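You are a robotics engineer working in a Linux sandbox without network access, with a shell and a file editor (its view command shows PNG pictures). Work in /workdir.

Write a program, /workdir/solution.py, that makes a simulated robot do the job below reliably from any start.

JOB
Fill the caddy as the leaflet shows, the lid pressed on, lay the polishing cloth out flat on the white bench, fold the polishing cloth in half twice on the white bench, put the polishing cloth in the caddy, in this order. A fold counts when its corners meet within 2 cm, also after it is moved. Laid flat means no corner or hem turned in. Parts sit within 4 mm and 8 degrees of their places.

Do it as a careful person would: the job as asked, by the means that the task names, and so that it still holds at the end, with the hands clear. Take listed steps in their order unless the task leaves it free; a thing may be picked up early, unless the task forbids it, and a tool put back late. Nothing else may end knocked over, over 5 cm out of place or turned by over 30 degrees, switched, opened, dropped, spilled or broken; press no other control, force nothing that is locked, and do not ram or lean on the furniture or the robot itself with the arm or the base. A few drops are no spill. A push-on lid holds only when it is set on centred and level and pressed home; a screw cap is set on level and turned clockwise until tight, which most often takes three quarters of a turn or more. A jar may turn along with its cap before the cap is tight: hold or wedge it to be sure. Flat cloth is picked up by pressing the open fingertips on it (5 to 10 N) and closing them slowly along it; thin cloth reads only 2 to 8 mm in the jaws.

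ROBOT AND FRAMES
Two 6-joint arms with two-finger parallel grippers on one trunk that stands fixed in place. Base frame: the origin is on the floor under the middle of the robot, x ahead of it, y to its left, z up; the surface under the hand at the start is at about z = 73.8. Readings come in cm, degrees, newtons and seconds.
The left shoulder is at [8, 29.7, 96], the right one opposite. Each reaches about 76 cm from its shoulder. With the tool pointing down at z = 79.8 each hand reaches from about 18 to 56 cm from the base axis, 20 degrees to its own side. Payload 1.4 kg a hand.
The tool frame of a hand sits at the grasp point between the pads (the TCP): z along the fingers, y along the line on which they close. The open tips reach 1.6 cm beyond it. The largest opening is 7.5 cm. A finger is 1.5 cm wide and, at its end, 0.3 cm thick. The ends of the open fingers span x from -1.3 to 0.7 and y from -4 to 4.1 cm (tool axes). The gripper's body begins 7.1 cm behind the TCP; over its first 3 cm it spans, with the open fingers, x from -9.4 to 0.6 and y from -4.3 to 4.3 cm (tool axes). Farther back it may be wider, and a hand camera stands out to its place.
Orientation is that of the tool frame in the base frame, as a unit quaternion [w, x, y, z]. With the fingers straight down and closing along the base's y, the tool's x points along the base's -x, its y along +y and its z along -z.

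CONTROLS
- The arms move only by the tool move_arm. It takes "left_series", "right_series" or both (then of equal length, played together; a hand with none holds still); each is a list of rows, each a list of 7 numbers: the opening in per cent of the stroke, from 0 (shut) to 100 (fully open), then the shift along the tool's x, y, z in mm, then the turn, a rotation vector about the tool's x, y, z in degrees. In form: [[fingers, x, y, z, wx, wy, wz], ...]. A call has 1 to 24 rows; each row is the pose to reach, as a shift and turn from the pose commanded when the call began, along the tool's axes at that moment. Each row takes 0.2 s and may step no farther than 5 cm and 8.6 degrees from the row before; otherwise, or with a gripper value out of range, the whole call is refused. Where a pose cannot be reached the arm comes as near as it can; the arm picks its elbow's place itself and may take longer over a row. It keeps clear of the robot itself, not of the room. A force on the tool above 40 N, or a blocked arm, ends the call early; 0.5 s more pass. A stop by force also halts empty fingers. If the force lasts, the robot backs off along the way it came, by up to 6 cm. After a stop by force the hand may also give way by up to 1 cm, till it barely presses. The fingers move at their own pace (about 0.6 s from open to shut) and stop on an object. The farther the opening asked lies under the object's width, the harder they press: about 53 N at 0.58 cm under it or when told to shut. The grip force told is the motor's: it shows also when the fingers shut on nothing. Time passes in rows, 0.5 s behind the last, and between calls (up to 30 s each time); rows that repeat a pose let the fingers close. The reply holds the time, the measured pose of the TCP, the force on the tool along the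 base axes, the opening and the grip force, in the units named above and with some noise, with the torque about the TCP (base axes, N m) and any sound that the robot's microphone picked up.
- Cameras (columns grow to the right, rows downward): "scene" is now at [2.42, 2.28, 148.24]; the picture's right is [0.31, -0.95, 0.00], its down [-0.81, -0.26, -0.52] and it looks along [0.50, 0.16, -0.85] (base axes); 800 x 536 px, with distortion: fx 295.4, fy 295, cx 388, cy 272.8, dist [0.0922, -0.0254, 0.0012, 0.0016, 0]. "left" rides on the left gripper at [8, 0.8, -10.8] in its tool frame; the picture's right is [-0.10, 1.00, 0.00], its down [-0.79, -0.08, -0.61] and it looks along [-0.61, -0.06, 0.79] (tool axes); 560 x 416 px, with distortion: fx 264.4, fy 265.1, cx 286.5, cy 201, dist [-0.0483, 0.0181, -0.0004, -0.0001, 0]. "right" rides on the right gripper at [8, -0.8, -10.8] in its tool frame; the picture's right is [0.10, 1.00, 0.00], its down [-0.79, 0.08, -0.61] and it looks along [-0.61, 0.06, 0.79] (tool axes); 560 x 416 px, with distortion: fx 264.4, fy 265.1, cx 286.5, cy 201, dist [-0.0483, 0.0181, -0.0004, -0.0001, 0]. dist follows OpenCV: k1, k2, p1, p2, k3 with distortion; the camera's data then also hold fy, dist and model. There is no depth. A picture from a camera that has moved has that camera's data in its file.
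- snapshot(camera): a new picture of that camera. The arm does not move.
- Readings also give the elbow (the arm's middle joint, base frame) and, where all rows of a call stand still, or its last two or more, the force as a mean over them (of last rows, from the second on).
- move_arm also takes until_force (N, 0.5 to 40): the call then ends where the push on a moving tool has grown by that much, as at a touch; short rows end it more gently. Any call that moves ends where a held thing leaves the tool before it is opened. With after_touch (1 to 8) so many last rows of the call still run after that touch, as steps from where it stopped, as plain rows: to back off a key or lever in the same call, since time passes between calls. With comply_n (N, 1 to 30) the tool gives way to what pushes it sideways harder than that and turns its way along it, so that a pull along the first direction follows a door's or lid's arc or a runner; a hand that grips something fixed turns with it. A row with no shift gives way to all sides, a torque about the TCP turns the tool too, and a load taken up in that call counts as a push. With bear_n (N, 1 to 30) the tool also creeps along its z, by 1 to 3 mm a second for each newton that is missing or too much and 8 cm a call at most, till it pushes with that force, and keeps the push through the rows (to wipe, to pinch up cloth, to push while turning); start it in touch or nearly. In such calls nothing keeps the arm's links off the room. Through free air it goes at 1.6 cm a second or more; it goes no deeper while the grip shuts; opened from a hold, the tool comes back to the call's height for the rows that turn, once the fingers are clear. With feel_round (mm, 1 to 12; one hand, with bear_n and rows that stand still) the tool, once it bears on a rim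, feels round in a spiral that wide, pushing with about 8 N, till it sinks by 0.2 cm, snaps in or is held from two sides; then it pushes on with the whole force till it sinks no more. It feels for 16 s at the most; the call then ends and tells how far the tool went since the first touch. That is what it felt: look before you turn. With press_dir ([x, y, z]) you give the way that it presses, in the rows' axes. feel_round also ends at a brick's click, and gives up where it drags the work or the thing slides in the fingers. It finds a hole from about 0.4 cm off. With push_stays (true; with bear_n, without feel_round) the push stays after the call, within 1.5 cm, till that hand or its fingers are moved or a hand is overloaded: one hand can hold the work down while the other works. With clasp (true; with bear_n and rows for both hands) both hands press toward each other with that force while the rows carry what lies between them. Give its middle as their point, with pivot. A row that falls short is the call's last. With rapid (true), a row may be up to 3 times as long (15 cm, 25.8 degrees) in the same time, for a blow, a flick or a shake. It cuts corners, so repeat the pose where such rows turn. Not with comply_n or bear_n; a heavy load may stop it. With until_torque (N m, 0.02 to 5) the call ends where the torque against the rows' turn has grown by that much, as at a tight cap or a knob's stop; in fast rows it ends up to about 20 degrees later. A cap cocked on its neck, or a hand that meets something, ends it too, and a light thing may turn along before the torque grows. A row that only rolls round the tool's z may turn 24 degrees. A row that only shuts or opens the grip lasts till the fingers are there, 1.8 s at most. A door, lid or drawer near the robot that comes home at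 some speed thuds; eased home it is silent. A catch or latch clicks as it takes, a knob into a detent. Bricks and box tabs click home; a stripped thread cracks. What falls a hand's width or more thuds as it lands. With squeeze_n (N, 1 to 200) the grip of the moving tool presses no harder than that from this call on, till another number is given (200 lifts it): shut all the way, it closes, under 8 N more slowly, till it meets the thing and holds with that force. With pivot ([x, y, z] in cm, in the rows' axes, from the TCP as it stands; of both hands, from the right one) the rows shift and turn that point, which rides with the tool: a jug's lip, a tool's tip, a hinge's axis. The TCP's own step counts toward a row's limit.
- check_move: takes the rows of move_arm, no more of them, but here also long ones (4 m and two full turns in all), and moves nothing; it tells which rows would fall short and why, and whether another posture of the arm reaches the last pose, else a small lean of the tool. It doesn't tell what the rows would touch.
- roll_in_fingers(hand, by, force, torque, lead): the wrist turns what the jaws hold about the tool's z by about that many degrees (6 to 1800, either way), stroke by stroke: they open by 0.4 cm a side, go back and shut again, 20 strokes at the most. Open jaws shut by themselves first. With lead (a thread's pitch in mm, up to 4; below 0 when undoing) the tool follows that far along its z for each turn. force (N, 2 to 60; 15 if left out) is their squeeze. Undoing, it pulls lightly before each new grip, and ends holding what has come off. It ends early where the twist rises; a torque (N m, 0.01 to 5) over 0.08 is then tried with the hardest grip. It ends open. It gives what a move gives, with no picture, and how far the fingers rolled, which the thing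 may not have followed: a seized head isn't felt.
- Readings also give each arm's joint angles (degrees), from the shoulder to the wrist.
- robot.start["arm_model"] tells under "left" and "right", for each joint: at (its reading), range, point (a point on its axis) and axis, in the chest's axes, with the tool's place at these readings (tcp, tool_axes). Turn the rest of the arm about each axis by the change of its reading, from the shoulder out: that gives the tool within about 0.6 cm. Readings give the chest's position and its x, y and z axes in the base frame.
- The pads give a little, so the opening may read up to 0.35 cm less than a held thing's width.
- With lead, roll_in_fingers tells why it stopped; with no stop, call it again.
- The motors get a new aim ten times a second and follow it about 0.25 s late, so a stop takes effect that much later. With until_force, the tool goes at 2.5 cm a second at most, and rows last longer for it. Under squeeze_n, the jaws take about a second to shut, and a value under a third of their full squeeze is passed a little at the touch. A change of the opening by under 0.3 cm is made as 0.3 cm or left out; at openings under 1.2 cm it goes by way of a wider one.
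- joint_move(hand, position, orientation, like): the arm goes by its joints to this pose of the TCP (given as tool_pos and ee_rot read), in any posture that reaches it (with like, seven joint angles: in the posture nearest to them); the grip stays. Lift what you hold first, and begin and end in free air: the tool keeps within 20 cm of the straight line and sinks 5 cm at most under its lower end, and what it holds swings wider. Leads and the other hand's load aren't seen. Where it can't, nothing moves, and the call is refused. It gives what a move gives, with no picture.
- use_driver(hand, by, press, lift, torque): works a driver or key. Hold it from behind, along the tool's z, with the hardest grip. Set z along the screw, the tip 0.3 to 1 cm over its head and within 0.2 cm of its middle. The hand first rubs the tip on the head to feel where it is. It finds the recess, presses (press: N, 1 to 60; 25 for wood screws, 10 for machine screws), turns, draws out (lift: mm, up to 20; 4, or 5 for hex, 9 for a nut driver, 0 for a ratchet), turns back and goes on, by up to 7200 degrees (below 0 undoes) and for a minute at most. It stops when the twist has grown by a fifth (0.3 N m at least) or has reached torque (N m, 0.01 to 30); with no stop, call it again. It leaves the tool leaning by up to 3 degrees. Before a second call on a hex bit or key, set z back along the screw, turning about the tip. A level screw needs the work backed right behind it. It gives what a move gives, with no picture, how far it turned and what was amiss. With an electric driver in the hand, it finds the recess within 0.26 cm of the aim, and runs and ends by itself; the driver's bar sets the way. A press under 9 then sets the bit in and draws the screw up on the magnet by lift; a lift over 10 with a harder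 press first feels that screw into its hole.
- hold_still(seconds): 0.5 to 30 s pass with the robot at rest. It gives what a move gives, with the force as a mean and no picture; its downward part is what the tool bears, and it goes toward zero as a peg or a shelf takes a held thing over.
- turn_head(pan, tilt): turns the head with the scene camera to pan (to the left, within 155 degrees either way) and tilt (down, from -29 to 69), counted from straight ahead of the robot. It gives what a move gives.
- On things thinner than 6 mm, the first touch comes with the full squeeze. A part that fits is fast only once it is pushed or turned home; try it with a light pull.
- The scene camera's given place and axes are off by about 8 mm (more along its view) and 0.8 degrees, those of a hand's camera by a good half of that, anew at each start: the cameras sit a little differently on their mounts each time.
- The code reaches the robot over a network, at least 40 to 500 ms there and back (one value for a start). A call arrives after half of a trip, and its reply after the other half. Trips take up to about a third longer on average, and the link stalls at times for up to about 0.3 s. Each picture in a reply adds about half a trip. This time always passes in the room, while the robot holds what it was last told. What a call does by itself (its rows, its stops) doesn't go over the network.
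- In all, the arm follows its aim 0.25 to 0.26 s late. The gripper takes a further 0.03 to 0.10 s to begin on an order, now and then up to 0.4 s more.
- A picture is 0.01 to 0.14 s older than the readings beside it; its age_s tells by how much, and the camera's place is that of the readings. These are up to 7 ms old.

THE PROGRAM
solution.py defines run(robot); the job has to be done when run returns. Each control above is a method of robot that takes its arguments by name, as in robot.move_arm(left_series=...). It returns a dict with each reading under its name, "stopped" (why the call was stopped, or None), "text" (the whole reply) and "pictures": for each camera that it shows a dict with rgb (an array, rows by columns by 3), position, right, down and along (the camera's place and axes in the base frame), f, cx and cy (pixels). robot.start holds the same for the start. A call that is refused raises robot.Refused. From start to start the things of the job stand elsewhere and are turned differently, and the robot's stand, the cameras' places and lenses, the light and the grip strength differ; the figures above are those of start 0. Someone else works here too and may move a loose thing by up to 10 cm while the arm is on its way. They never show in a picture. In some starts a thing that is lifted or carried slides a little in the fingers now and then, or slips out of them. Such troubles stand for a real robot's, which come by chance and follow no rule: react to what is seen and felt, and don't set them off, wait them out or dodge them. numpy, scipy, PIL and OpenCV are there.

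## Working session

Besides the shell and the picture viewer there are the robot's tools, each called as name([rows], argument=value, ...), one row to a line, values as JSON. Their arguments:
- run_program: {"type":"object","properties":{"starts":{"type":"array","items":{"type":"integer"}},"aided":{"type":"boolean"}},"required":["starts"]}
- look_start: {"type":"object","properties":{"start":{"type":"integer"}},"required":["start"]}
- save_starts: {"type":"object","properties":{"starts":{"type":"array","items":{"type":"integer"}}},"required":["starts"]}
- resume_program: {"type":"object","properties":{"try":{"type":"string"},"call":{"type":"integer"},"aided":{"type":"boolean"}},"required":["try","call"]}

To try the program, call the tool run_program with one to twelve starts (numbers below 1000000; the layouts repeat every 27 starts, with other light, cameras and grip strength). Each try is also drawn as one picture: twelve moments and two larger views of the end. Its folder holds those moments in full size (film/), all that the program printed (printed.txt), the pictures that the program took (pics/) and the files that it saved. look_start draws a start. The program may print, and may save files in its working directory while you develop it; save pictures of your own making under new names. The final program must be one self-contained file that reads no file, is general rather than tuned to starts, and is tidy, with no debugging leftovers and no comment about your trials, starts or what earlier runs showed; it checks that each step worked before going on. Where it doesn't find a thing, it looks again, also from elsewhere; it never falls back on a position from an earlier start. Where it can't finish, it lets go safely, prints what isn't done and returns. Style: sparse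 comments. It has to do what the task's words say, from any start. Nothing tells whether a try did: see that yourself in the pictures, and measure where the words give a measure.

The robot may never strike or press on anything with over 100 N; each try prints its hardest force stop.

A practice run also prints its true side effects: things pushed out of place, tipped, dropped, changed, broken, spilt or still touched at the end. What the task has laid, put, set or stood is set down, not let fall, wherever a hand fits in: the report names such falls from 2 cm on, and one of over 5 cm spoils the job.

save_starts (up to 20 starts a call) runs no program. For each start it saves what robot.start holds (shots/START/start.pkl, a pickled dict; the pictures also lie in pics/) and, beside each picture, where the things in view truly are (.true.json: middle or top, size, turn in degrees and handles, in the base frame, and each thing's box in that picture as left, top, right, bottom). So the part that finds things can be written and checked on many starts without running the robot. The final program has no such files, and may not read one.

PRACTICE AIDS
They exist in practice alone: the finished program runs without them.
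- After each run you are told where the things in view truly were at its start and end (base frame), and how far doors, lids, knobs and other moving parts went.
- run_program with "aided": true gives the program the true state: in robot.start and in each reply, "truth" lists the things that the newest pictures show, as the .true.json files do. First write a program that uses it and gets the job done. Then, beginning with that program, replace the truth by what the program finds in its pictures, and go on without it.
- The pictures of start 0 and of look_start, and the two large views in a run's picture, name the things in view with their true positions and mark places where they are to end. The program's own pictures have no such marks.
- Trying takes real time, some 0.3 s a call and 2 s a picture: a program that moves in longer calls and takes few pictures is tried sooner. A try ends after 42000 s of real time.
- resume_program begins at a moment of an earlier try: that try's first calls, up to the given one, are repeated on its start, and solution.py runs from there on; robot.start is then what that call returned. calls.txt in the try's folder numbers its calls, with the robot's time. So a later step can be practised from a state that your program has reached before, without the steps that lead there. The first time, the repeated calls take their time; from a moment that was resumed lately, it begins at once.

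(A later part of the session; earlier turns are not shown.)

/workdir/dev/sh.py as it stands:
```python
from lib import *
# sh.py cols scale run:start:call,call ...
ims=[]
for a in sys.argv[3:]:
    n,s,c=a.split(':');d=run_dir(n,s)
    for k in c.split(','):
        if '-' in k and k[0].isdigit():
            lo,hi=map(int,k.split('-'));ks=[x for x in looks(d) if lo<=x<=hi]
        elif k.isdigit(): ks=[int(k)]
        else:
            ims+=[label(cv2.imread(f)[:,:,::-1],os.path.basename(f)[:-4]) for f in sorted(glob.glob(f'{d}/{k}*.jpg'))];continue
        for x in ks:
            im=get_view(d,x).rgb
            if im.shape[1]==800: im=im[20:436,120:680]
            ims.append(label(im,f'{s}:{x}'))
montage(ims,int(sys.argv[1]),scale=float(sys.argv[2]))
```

```bash
cd /workdir/dev; grep -vE "follow|touch|obs|route|STAGE|corner|track" /workdir/runs/121_*/log.txt | cut -d' ' -f1,3- | cut -c1-170; python sh.py 6 0.6 121:149:m
```

```text
3 CLOTH 1 area 0.50 flaw 0.66 [ 0.4 -0.9  0.3  0.2] 0.60 0.30 open 0.50 [0.1 0.7 1.4 1.2] MEET [0.9 0.5] all 28.8 xy 28.8
3 FOLD 1.18 l t12 a10 at [40 29] in -108 pin t24
18 T l in 6.99 tip [7.2 3.7 1.7] b -32 l 0 0[13.8 0.1 0.2] 1[12.9 0.5 0.5] 
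20 T l up 6.99 tip [6.7 3.9 4.4] b -42 l 0 0[14.0 0.2 0.1] 1[12.9 0.5 0.7] 
22 T l deep 6.99 tip [3.1 5.8 3.8] b -42 l 0 0[14.0 0.2 0.4] 1[10.6 1.0 0.3] 
24 T l under 6.99 tip [9.9 4.9 4.1] b -42 l 0 0[14.5 0.4 0.2] 1[12.2 0.6 0.3] 
24 sweep left 15 6.99 0.50
36 T l in 6.99 tip [7.7 3.4 1.6] b -32 l 0 0[14.5 0.2 0.4] 1[12.3 0.6 0.4] 
38 T l up 6.99 tip [6.8 3.8 3.9] b -42 l 0 0[14.4 0.2 0.3] 1[12.2 0.5 0.4] 
40 T l deep 6.99 tip [2.9 5.8 3.5] b -42 l 0 0[14.3 0.2 0.5] 1[10.8 0.8 0.3] 
42 T l under 6.99 tip [10.1 4.9 3.7] b -42 l 0 0[14.7 0.4 0.4] 1[12.2 0.6 0.3] 
42 sweep left 9 6.99 0.50
53 T l in 6.97 tip [7.6 3.7 1.7] b -32 l 0 0[13.9 0.0 0.8] 1[11.8 0.6 0.5] 
55 T l up 6.99 tip [6.8 3.9 3.8] b -42 l 0 0[14.3 0.1 0.6] 1[12.2 0.5 0.4] 
57 T l deep 6.99 tip [3.1 5.8 3.4] b -42 l 0 0[14.3 0.1 0.8] 1[11.1 0.8 0.3] 
59 T l under 6.99 tip [10.1 4.8 3.7] b -42 l 0 0[14.6 0.3 0.6] 1[12.0 0.7 0.4] 
62 sweep left 20 0.00 0.50
73 T l in 7.00 tip [8.5 3.3 1.5] b -32 l 0 0[14.6 0.4 0.6] 1[12.1 0.7 0.4] 
75 T l up 7.00 tip [6.8 3.8 3.9] b -42 l 0 0[14.7 0.4 0.5] 1[12.2 0.7 0.4] 
77 T l deep 7.00 tip [3.1 5.7 3.4] b -42 l 0 0[14.6 0.4 0.7] 1[11.4 0.9 0.3] 
79 T l under 7.00 tip [10.1 4.9 3.7] b -42 l 0 0[14.8 0.5 0.5] 1[12.3 0.7 0.4] 
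82 sweep left 12 0.00 0.50
87 SLIP the cloth's hem wasn't gripped
90 CLOTH 1 area 0.50 flaw 0.56 [ 0.6 -0.7  0.3  0.3] 0.60 0.30 open 0.50 [0.5 0.4 1.4 1.2] MEET [2.5 0.6] all 29.1 xy 29.0
90 FOLD 1.42 l t12 a10 at [39 29] in -107 pin t24
105 T l in 7.00 tip [7.8 3.5 1.6] b -32 l 0 0[14.3 0.3 0.7] 1[12.0 0.6 0.5] 
107 T l up 7.00 tip [6.9 3.7 4.0] b -42 l 0 0[14.4 0.4 0.5] 1[12.1 0.6 0.4] 
109 T l deep 7.00 tip [3.2 5.6 3.4] b -42 l 0 0[14.4 0.4 0.6] 1[11.5 0.7 0.3] 
111 T l under 7.00 tip [10.1 4.8 3.6] b -42 l 0 0[15.0 0.7 0.5] 1[12.8 0.8 0.4] 
111 sweep left 15 7.00 0.50
125 T l in 7.00 tip [7.7 3.5 1.6] b -32 l 0 0[14.1 0.1 0.7] 1[12.1 0.6 0.5] 
127 T l up 7.00 tip [6.8 3.8 3.8] b -42 l 0 0[14.5 0.3 0.5] 1[12.1 0.6 0.4] 
129 T l deep 7.00 tip [3.2 5.8 3.4] b -42 l 0 0[14.4 0.2 0.6] 1[11.1 0.7 0.3] 
131 T l under 7.00 tip [10.0 4.8 3.7] b -42 l 0 0[14.5 0.3 0.5] 1[12.0 0.5 0.3] 
131 sweep left 9 7.00 0.50
142 T l in 7.00 tip [7.7 3.6 1.7] b -32 l 0 0[14.0 -0.0 0.7] 1[11.8 0.5 0.5] 
144 T l up 7.00 tip [6.8 3.8 4.1] b -42 l 0 0[14.2 0.1 0.5] 1[12.1 0.4 0.4] 
146 T l deep 7.00 tip [3.1 5.7 3.7] b -42 l 0 0[14.2 0.1 0.7] 1[11.2 0.7 0.3] 
148 T l under 7.00 tip [9.9 4.7 4.0] b -42 l 0 0[14.3 0.2 0.5] 1[11.5 0.6 0.3] 
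151 sweep left 20 0.00 0.50
163 T l in 7.00 tip [7.7 3.5 1.6] b -32 l 0 0[14.2 0.3 0.8] 1[11.8 0.7 0.4] 
165 T l up 7.00 tip [6.8 3.7 3.7] b -42 l 0 0[14.6 0.4 0.5] 1[12.1 0.7 0.4] 
167 T l deep 7.00 tip [3.2 5.6 3.5] b -42 l 0 0[14.6 0.4 0.6] 1[11.9 0.7 0.3] 
169 T l under 7.00 tip [10.0 4.8 3.6] b -42 l 0 0[14.7 0.4 0.5] 1[12.0 0.7 0.3] 
172 sweep left 12 0.00 0.50
177 SLIP the cloth's hem wasn't gripped
180 CLOTH 1 area 0.50 flaw 0.55 [ 0.5 -0.7  0.4  0.3] 0.60 0.30 open 0.50 [0.5 0.3 1.4 1.2] MEET [2.5 0.6] all 29.1 xy 29.1
180 FOLD 1.68 l t12 a10 at [38 29] in -105 pin t24
199 T l in 7.00 tip [7.6 3.8 1.6] b -32 l 0 0[13.9 0.1 0.8] 1[11.7 0.5 0.5] 
201 T l up 7.00 tip [6.8 4.0 3.8] b -42 l 0 0[14.1 0.2 0.4] 1[11.9 0.5 0.4] 
203 T l deep 7.00 tip [3.0 5.8 3.4] b -42 l 0 0[14.1 0.2 0.6] 1[10.8 0.8 0.3] 
205 T l under 7.00 tip [10.0 5.0 3.7] b -42 l 0 0[14.5 0.3 0.4] 1[11.9 0.6 0.3] 
205 sweep left 15 7.00 0.50
217 T l in 7.00 tip [7.9 3.5 1.6] b -32 l 0 0[14.2 0.1 0.7] 1[11.8 0.4 0.4] 
219 T l up 7.00 tip [6.7 4.0 3.8] b -42 l 0 0[14.4 0.1 0.5] 1[11.9 0.4 0.4] 
221 T l deep 7.00 tip [3.0 5.8 3.4] b -42 l 0 0[14.4 0.1 0.6] 1[11.0 0.6 0.3] 
223 T l under 7.00 tip [10.0 5.0 3.6] b -42 l 0 0[14.7 0.3 0.5] 1[12.0 0.5 0.3] 
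223 sweep left 9 7.00 0.50
237 T l in 7.00 tip [7.4 3.6 1.6] b -32 l 0 0[14.0 0.0 0.8] 1[11.7 0.5 0.5] 
239 T l up 7.00 tip [6.8 3.7 3.9] b -42 l 0 0[14.4 0.1 0.5] 1[12.0 0.4 0.4] 
241 T l deep 7.00 tip [3.2 5.5 3.6] b -42 l 0 0[14.4 0.1 0.5] 1[11.8 0.4 0.3] 
243 T l under 7.00 tip [10.2 4.7 3.8] b -42 l 0 0[14.5 0.1 0.5] 1[11.8 0.4 0.3] 
246 sweep left 20 0.00 0.50
259 T l in 7.00 tip [7.6 3.8 1.6] b -32 l 0 0[13.8 -0.0 0.9] 1[11.7 0.5 0.5] 
261 T l up 7.00 tip [6.9 3.8 3.9] b -42 l 0 0[14.4 0.2 0.5] 1[11.9 0.4 0.4] 
263 T l deep 7.00 tip [3.1 5.8 3.6] b -42 l 0 0[14.5 0.2 0.5] 1[11.7 0.4 0.3] 
265 T l under 7.00 tip [10.1 5.0 3.9] b -42 l 0 0[14.6 0.2 0.4] 1[11.8 0.4 0.3] 
268 sweep left 12 0.00 0.50
273 SLIP the cloth's hem wasn't gripped
277 CLOTH 1 area 0.50 flaw 0.54 [ 0.6 -0.7  0.3  0.3] 0.60 0.30 open 0.50 [0.5 0.3 1.5 1.2] MEET [2.7 0.6] all 29.1 xy 29.1
277 FOLD 2.18 l t12 a10 at [37 29] in -104 pin t24
297 T l in 7.00 tip [7.5 3.9 1.7] b -32 l 0 0[13.7 0.2 0.8] 1[11.4 0.6 0.4] 
299 T l up 7.00 tip [6.6 4.0 3.8] b -42 l 0 0[13.8 0.2 0.5] 1[11.4 0.5 0.4] 
300 Traceback (most recent call last):
 File "solution.py", line 2774, in take_pinned
          ~~~~~~~~~~~~~~~~^^^^^^^^^^^^^^
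 File "solution.py", line 2758, in take_layers
   ~~~~~~~~~~^^^^^^^^^^^^^^^^^^^^^^^^^^^^^^^^^^
 File "solution.py", line 2260, in sweep
   ~~~^^^^^^^^^^^^^^^^^^^^^^^^^^^^^^^^^^^^
 File "solution.py", line 3073, in dbg
   elif 'dbg_' + kind in globals(): globals()['dbg_' + kind](rig, *a)
                                    ~~~~~~~~~~~~~~~~~~~~~~~~^^^^^^^^^
 File "solution.py", line 3005, in dbg_tell
                                      ~~~~~~~~^^^^^^
 File "solution.py", line 1078, in look
   view = View(self.robot.snapshot(camera=camera)["pictures"][camera])
               ~~~~~~~~~~~~~~~~~~~^^^^^^^^^^^^^^^
 File "solution.py", line 3037, in f
   if _time.time() - _D.t0 > globals().get('LIMIT', 3000): raise KeyError('time')
                                                           ^^^^^^^^^^^^^^^^^^^^^^
KeyError:

During of the above exception, another exception occurred:

Traceback recent call last):
 File "solution.py", line 3079, in run
   _run(Spy(robot))
   ~~~~^^^^^^^^^^^^
 File "solution.py", line 2949, in run
   elif sides: rig.fold_again(outline)
               ~~~~~~~~~~~~~~^^^^^^^^^
 File "solution.py", line 2832, in fold_again
                           ~~~~~~~~~~~~~~~~^^^^^^^^^^^^^^^^^^^
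 File "solution.py", line 2776, in take_pinned
   ~~~~~~~~~~^^^^^^^^^^^^^^^^^^^^^^^^^^^^^^^^^^^^^^^^^^^^^^^^^^^
 File "solution.py", line 2186, in carry
   why = self.play(orders, **options)
 File "solution.py", line 636, in play
   reply = self.read(self.robot.move_arm(**series, **options))
                     ~~~~~~~~~~~~~~~~~~~^^^^^^^^^^^^^^^^^^^^^
 File "solution.py", line 3037, in f
   if _time.time() - _D.t0 > globals().get('LIMIT', 3000): raise KeyError('time')
                                                           ^^^^^^^^^^^^^^^^^^^^^^
KeyError:
```

View /workdir/v/a.png

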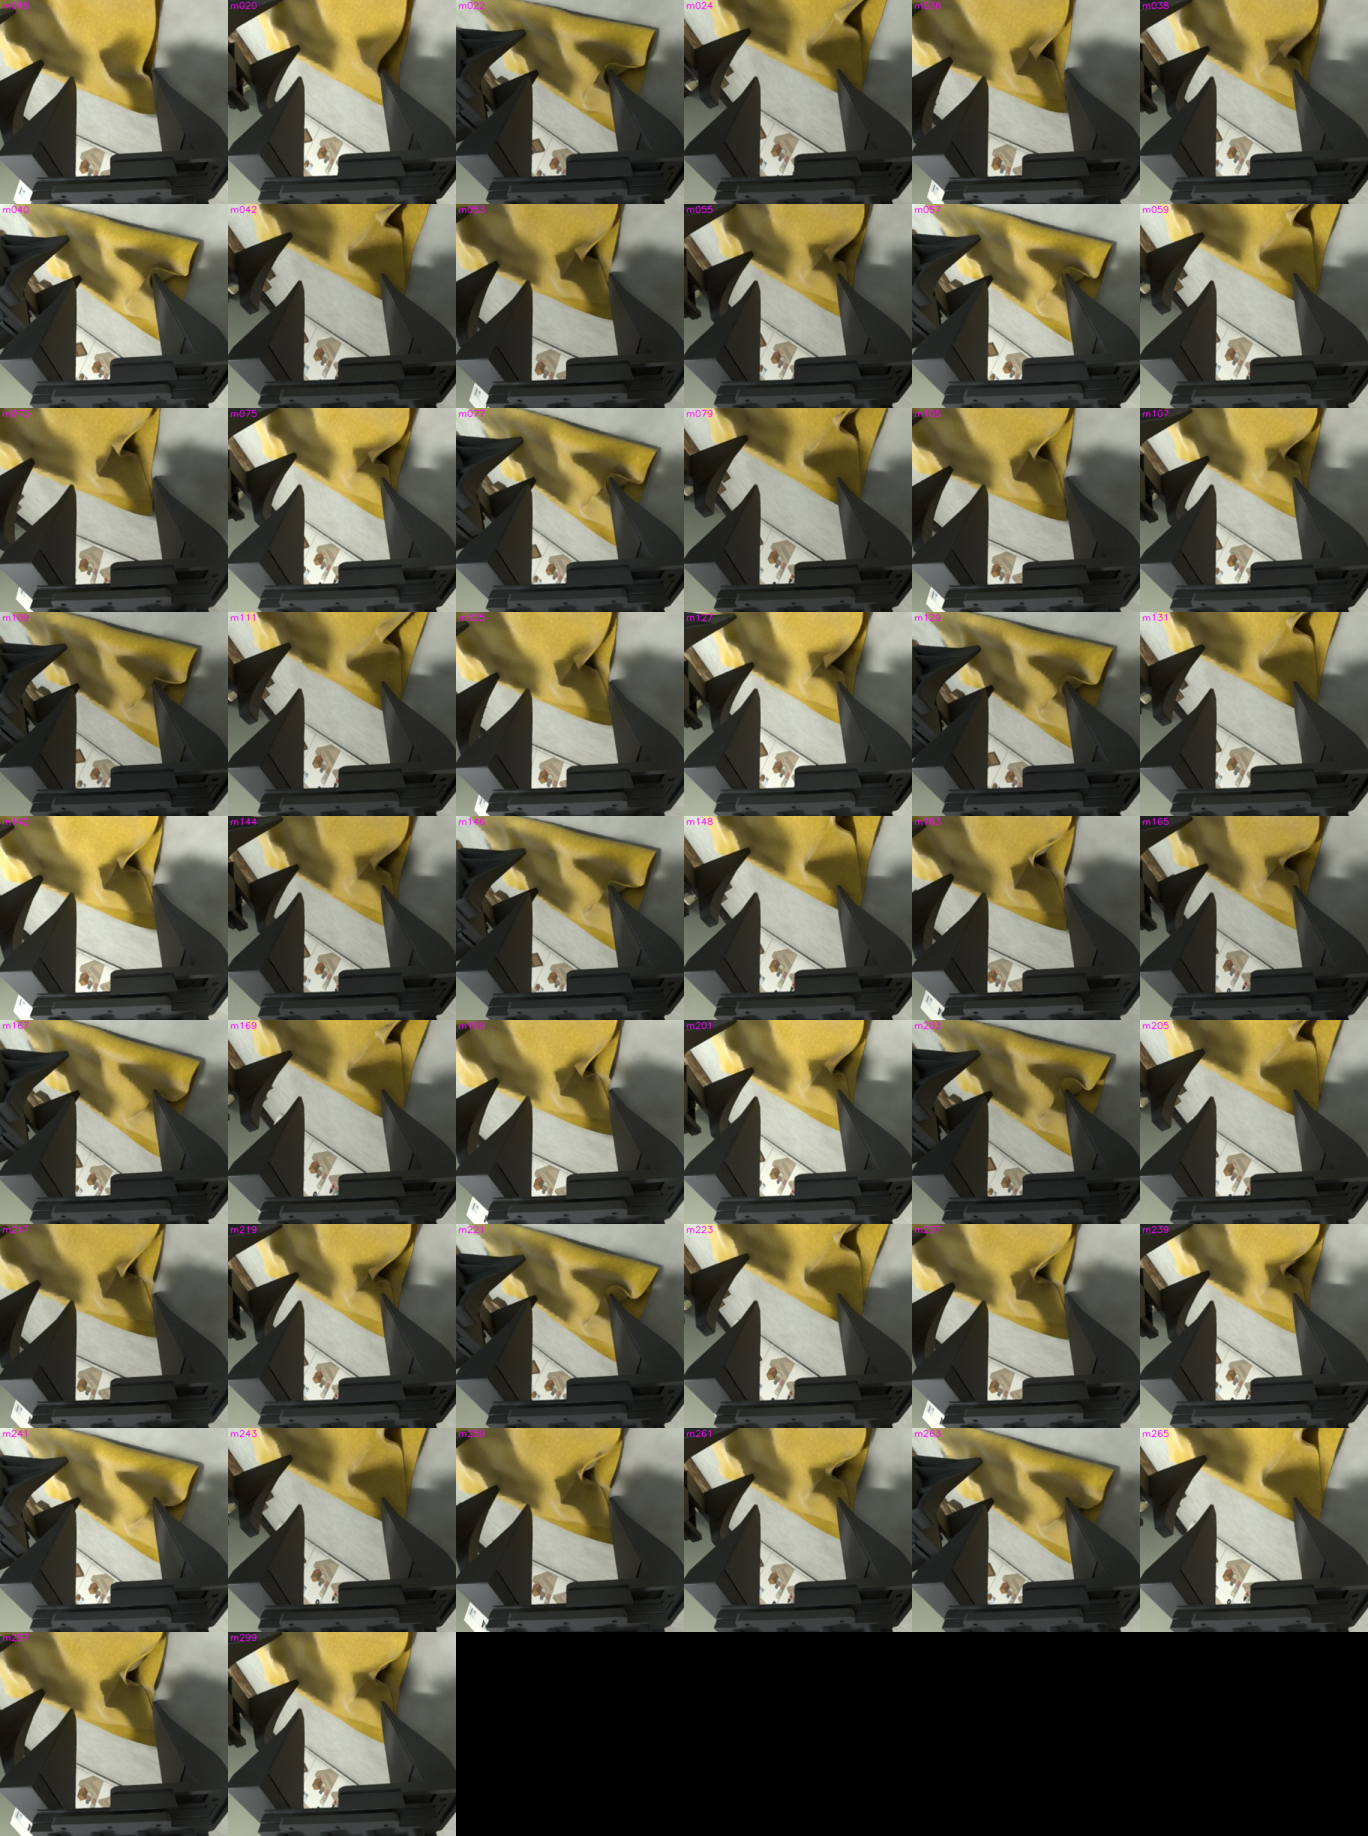

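```bash
cd /workdir/dev && cat hands.py
```

```text
# ---------------------------------------------------------------- pinching and carrying cloth

PINCH_TILTS = (0, 12, -12, 24, 35, -24, 46, -35)
LEAST_GAP = 0.07
MARGIN = 1.1
BANK = 50
WIDE = 7.0
FARTHEST = 80


def lowest_tip(R):
    """From the TCP to where the shut fingers would touch the bench."""
    tips = FINGER_OUTLINE[2:5] * [1, 0, 1] @ R.T
    weight = np.exp((tips[:, 2].min() - tips[:, 2]) / 0.25)
    return np.r_[(weight @ tips / weight.sum())[:2], tips[:, 2].min()]


def stance_at(point, azimuth, tilt=0.0, bank=0.0):
    return np.r_[point, azimuth, tilt, bank]


def moved(stance, shift):
    return np.r_[stance[:3] + shift, stance[3:]]


def banked(stance, bank):
    return np.r_[stance[:5], bank]


def gone_along(stance, corner, found):
    """The stance, gone along with a corner to where that was found."""
    offset = stance[:3] - corner.point
    point = found.at(offset @ corner.along, offset @ corner.inward)
    return np.r_[point[:2], stance[2], stance[3] + wrap(heading(found.inward) - heading(corner.inward)), stance[4:]]


def drawn_back(stance):
    """From where the hand's camera has the spot in view."""
    return moved(stance, (UP - toward(stance[3]) * np.tan(np.radians(max(stance[4], 0)))) * 5.5)


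def withdrawn(stance, outward):
    return moved(stance, outward * 3.8 + UP * 2.0) * [1, 1, 1, 1, 1, 0.7]


class Sweep(namedtuple("Sweep", "start end aside bite bank short low thickness dislike width pointed hand tilt", defaults=[None, False, None, 0])):
    """A grip that leaves no kink: the lower finger slides along a hem, toward a corner, and gradually under it."""

    def stance(self, corner, along, inward, height, bank):
        point = corner.at(along, inward, height)
        ahead = heading(point - arm_root(self.hand))
        return stance_at(point, ahead + wrap(heading(corner.along) - ahead), self.tilt, bank * corner.spin)

    def opened(self, corner, along, inward, height, bank, gap=WIDE):
        """With the tip of the lower finger at this place."""
        slope = np.radians(bank)
        return self.stance(corner, along, inward + np.cos(slope) * gap / 2, height + np.sin(slope) * (gap / 2 + 0.3), bank)

    def watching(self, corner):
        return self.stance(corner, *((4, -1) if self.width else (-1, 0)), 0, 0)

    def closing(self, corner, gap):
        rise = 1 + 0.4 * gap / WIDE
        return self.opened(corner.pointed() if self.pointed else corner, self.aside,
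                           self.bite * np.sqrt(1 + self.pointed) + 0.3 * rise, rise, self.bank, gap)

    def course(self, corner, bank=15):
        steps = ((0, -0.5, 0, bank), (0.1, -0.4, -0.2, bank), (0.36, 0.45, -0.2, bank), (0.55, 1.0, -0.2, 32),
                 (0.58, 1.1, 1.6, self.bank), (1, self.bite + 1.1, 1.4, self.bank))
        way = [self.opened(corner, self.start + share * (self.end - self.start), *rest) for share, *rest in steps]
        return way + [self.closing(corner, WIDE)]

    def holding(self, corner, back, rise, bank):
        """With the held hem over a corner's hem, or some way inward of it and higher."""
        return self.stance(corner.pointed() if self.pointed else corner, self.aside, self.short + back, self.low + rise, bank)


class Pincher(Packer):
    """Works with stances: the fingertips' place, then the tool's azimuth, tilt and bank."""

    def __init__(self, robot):
        super().__init__(robot)
        self.stance, self.wary = {}, 0.0

    def clash(self, between):
        return 0.4 * max(0, 4 + self.wary - between) ** 2 if between > 1.5 else np.inf

    def reach(self, hand, stance):
        """Joint readings for a stance, and how far the fingers have to lean outward to get there."""
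        ahead = heading(stance[:3] - arm_root(hand))
        axes = rot_z(np.clip(stance[3] - ahead, -118, 118)) @ rot_x(stance[5]) @ tool_axes(0, stance[4])

        def leaning(lean):
            R = rot_z(ahead) @ rot_y(-lean) @ axes
            T = pose(R, stance[:3] - lowest_tip(R))
            q = self.solve(hand, T, False)
            slack = np.minimum(q - JOINT_MIN, JOINT_MAX - q)[1:5].min()
            return q, 0.0 if slack > 2.5 else 0.01 + norm((self.world.tool(hand, q) - T)[:3, 3])

        misses = {}
        for lean in range(0, 100, 8):
            q, misses[lean] = leaning(lean)
            if not misses[lean]:
                for less in (4, 2, 1) if lean else ():
                    nearer, miss = leaning(lean - less)
                    q, lean = (q, lean) if miss else (nearer, lean - less)
                return q, lean
        lean = min(misses, key=misses.get)
        return leaning(lean)[0], lean if misses[lean] < 0.1 else np.inf

    def tips(self, hand):
        tool = self.tool(hand)
        return tool[:3, 3] + lowest_tip(tool[:3, :3])

    def eased(self, hand, stance):
        """The stance, banked away from the robot so that it needs less of a lean."""
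        away, best = np.sign(left_of(toward(stance[3])) @ (stance[:3] - arm_root(hand))), (np.inf, stance)
        for change in range(0, 64, 4):
            if change < best[0]:
                trial = banked(stance, stance[5] + away * change)
                best = min(best, (change + 2.5 * self.reach(hand, trial)[1], trial), key=by_score)
        return best[1]

    def strain(self, hand, way, exact):
        """How awkward it is for an arm to pass through these stances, the first ones with no lean. Also gives its balls."""
        qs, cost, inward = [], 0.0, np.sign(way[-1][5]) * left_of(toward(way[-1][3]))
        for stance in [*way, withdrawn(way[-1], -inward)]:
            q, lean = self.reach(hand, stance)
            low = stance[2] < self.world.level + 3.5
            twisted = max(abs(stance[3] - heading(stance[:3] - arm_root(hand))), abs(q[5]) + 2, 100) - 100
            if np.isinf(lean) or (low and twisted > 23) or (len(qs) < exact and lean > 3):
                return np.inf, None
            qs.append(q)
            cost += (lean / (35 if low else 200)) ** 2 + (twisted / (25 if low else 60)) ** 2
        if way[-1][5]:
            fingers = fk(hand, qs[-2])[:3, 2]
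            cost += (max(0, abs(way[-1][5]) - np.degrees(np.arctan2(fingers @ inward, -fingers[2]))) / 12) ** 1.5
        room = self.room(hand, qs, 1.5 if way[-1][5] else 4.0, skip=[OTHER[hand], "cloth"]).min()
        if exact > 1:
            room = min(room, *self.room(hand, qs[:exact], WIDE, skip=[OTHER[hand], "cloth"]))
            cost += self.reach(hand, way[-1])[1] / 5
        if exact:
            hovering = self.reach(hand, drawn_back(way[0]))[0]
            cost += 3 * max(0, -self.room(hand, [hovering], 4.0, skip=[OTHER[hand], "cloth"])[0])
        return (cost + 6 * max(0, 1 + self.wary / 2 - room), [arm_balls(hand, q) for q in qs]) if room > 0.2 else (np.inf, None)

    def choose(self, ways, leeway, pinching=True, flip=0.0, passing=()):
        """Turns each hand within the leeway, and tilts it, so that its way can be gone. Gives (cost, ways)."""
        found = {}
        for hand, way in ways.items():
            way, found[hand] = np.array(way), []
            if norm((way[:, :3] - arm_root(hand)) * LEVEL).max() > FARTHEST:
                return np.inf, None
            roll = way[0, 3] - heading(way[0, :3] - arm_root(hand))
            trials = [(2 * (off / leeway) ** 2 + ((tilt - way[0, 4]) / 45) ** 2 + flip * turn / 180 + (BANK - bank) / 9, off, turn, tilt, bank)
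                      for off in np.linspace(-leeway, leeway, 9 if leeway > 30 else 5) for turn in (0, 180)[:1 + pinching]
                      for tilt in PINCH_TILTS for bank in (BANK, 40, 30, 15)[:4 if way[-1, 5] else 1]]
            for cost, off, turn, tilt, bank in sorted(trials):
                azimuths = way[:, 3] + (wrap(roll + off + turn) - roll if pinching else off)
                banks = np.r_[way[0, 5], np.clip(way[1:, 5], -bank, bank)] * (-1 if turn else 1)
                trial = np.c_[way[:, :3], azimuths, [tilt] * len(way), banks]
                strain, balls = self.strain(hand, trial, pinching)
                strain += max([self.clash(apart(balls[0], other)) for other in passing if balls], default=0)
                if strain < np.inf:
                    found[hand].append((cost + strain, {hand: trial}, balls))
                if len(found[hand]) >= (4 if passing else 16 * len(ways)):
                    break
            if not found[hand]:
                return np.inf, None
        if len(ways) == 1:
            return min(found[hand], key=by_score)[:2]
        best = (np.inf, None)
        for a, b in sorted(itertools.product(*found.values()), key=lambda pair: pair[0][0] + pair[1][0]):
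            if a[0] + b[0] < best[0]:
                best = min(best, (a[0] + b[0] + self.clash(min(map(apart, a[2], b[2]))), {**a[1], **b[1]}), key=by_score)
        return best

    def carry(self, ways, step=2.0, free=False, press=0.0):
        """Takes the hands together through their stances."""
        rows = {hand: [] for hand in ways}
        for goals in zip(*ways.values()):
            changes = np.array([goal - self.stance[hand] for hand, goal in zip(ways, goals)])
            count = int(max(norm(changes[:, :3]).max() / step, np.abs(changes[:, 3:]).max() / 6)) + 1
            for hand, goal in zip(ways, goals):
                between = np.linspace(self.stance[hand], goal, count + 1)[1:]
                rows[hand] += [(self.reach(hand, stance)[0], self.grip[hand]) for stance in between]
                self.stance[hand] = goal
        for hand, series in rows.items() if free else []:
            before, (last, grip) = series[-2][0] if len(series) > 1 else self.q[hand], series.pop()
            series += [(before + share * (last - before), grip) for share in (0.45, 0.8, 1)]
        for _ in range(3):
            why = self.follow(rows, free, press)
            if not why or "left the tool" not in why:
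                break
            done = np.argmin(sum(norm(np.array([q for q, _ in rows[hand]]) - self.q[hand]) for hand in ways))
            rows = {hand: series[done:] for hand, series in rows.items()}
        for hand in ways if why else []:
            self.stance[hand] = np.r_[self.tips(hand), self.stance[hand][3:]]
        return why

    def hover(self, hand, stance, opening):
        self.stance[hand] = drawn_back(stance)
        if self.travel(hand, self.reach(hand, self.stance[hand])[0], opening):
            self.wary = min(self.wary + 1.5, 4.5)
            raise Slip(f"the {hand} hand didn't get to the cloth")

    def touch(self, hand, stance, force):
        """Sets the fingertips down and presses on."""
        self.carry({hand: [moved(stance, UP * 3), moved(stance, UP * 1.4)]}, 1.2, free=True)
        dbg("touch", self, hand, self.tips(hand) - self.stance[hand][:3])
        if norm((self.tips(hand) - stance[:3]) * LEVEL) > 0.2:
            self.carry({hand: [moved(stance, UP * 1.1)]}, free=True)
        self.carry({hand: [stance]}, 0.5)
        for _ in range(3):
            q = self.reach(hand, stance)[0]
            self.play({hand: [(self.pushing(hand, q, -UP * force), self.grip[hand])] * 2})
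            sunk = stance[2] - self.tips(hand)[2]
            if sunk < 0.2:
                break
            stance = moved(stance, -UP * sunk)
        dbg("touch", self, hand, self.tips(hand) - self.stance[hand][:3])

    def bear(self, rows, force, **options):
        """Presses on through each hand's rows of (stance, opening)."""
        return self.play({hand: [(self.pushing(hand, self.reach(hand, stance)[0], -UP * force), gap) for stance, gap in series]
                          for hand, series in rows.items()}, **options)

    def pinch(self, stances, inward, grip):
        """The outer finger pushes the cloth's edge up against the inner one; then the jaws shut in the air."""
        def closing(stance, gap):
            return moved(stance, inward * (opening - gap) / 2)

        opening = grip.bite + MARGIN
        for hand, stance in stances.items():
            self.touch(hand, stance, grip.force)
        for gap in np.linspace(opening, grip.half, 5)[1:]:
            for _ in range(3):
                if not self.bear({hand: [(closing(stance, gap), gap)] * 2 for hand, stance in stances.items()}, grip.force, squeeze_n=8):
                    break
        dbg("half", self, stances)
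        stances = {hand: closing(stance, grip.half) for hand, stance in stances.items()}
        self.stance.update(stances)
        self.carry({hand: [moved(stance, (UP + inward * 0.75) * grip.lift)] for hand, stance in stances.items()}, 1.0)
        self.play({hand: [(self.order[hand], 0.0)] * 2 for hand in stances})
        self.carry({hand: [moved(stance, UP * 2 + inward * 1.5)] for hand, stance in stances.items()}, 1.0)
        dbg("pinch", self, stances)

    def climbed(self, hand):
        """How much of the lower finger's end the cloth hides."""
        view, tool, run = self.look(hand), self.tool(hand), np.arange(0, 3.5, 0.1)
        pad = np.c_[0.6 + 0 * run, -np.sign(tool[2, 1]) * (WIDE / 2 + 0.05 + 0.08 * run), 1.55 - run]
        return 0.1 * np.sum(sample(yellowness(view), view.project(apply(tool, pad))) > 0.3)

    def sweep(self, grip, corner, bank, press, least):
        hand, start = grip.hand, grip.course(corner, bank)[0]
        self.grip[hand] = WIDE
        self.touch(hand, start, 2)
        corner = corner.shifted(UP * (self.tips(hand)[2] - start[2]))
        course = grip.course(corner, bank)
        if self.carry({hand: course[1:4]}, 0.5, press=press):
            return
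        dbg("tell", self, "in", hand, corner)
        self.carry({hand: course[4:5]}, 0.5)
        dbg("tell", self, "up", hand, corner)
        self.carry({hand: course[5:6]}, 0.5)
        dbg("tell", self, "deep", hand, corner)
        self.carry({hand: course[6:]}, 0.5)
        climbed = self.climbed(hand)
        dbg("tell", self, "under", hand, corner)
        if climbed >= least:
            self.follow({hand: [(self.reach(hand, grip.closing(corner, gap))[0], gap) for gap in np.linspace(WIDE, 1, 13)]}, False)
            self.stance[hand] = grip.closing(corner, 0)
            self.follow({hand: [(self.reach(hand, self.stance[hand])[0], 0.0)] * 3}, False, squeeze_n=8)
            self.jaws(hand, 0.0)
        dbg("sweep", self, hand, bank, self.gap(hand), float(climbed))

    def has_cloth(self, hand):
        return self.grip[hand] == 0 and self.gap(hand) > LEAST_GAP

    def let_go(self, hands, outward, opening=4.0):
        """Opens the jaws and draws them off the cloth's edge."""
        self.play({hand: [(self.order[hand], opening)] * 2 for hand in hands})
        ends = {hand: withdrawn(self.stance[hand], outward) for hand in hands}
        self.carry({hand: [end, np.r_[moved(end, UP * 5 - outward * 2)[:5], 0]] for hand, end in ends.items()}, 1.0)

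    def make_way(self, ways):
        for hand, way in ways.items() if len(ways) == 1 else []:
            self.park([OTHER[hand]], passing=[self.reach(hand, stance)[0] for stance in way])
```

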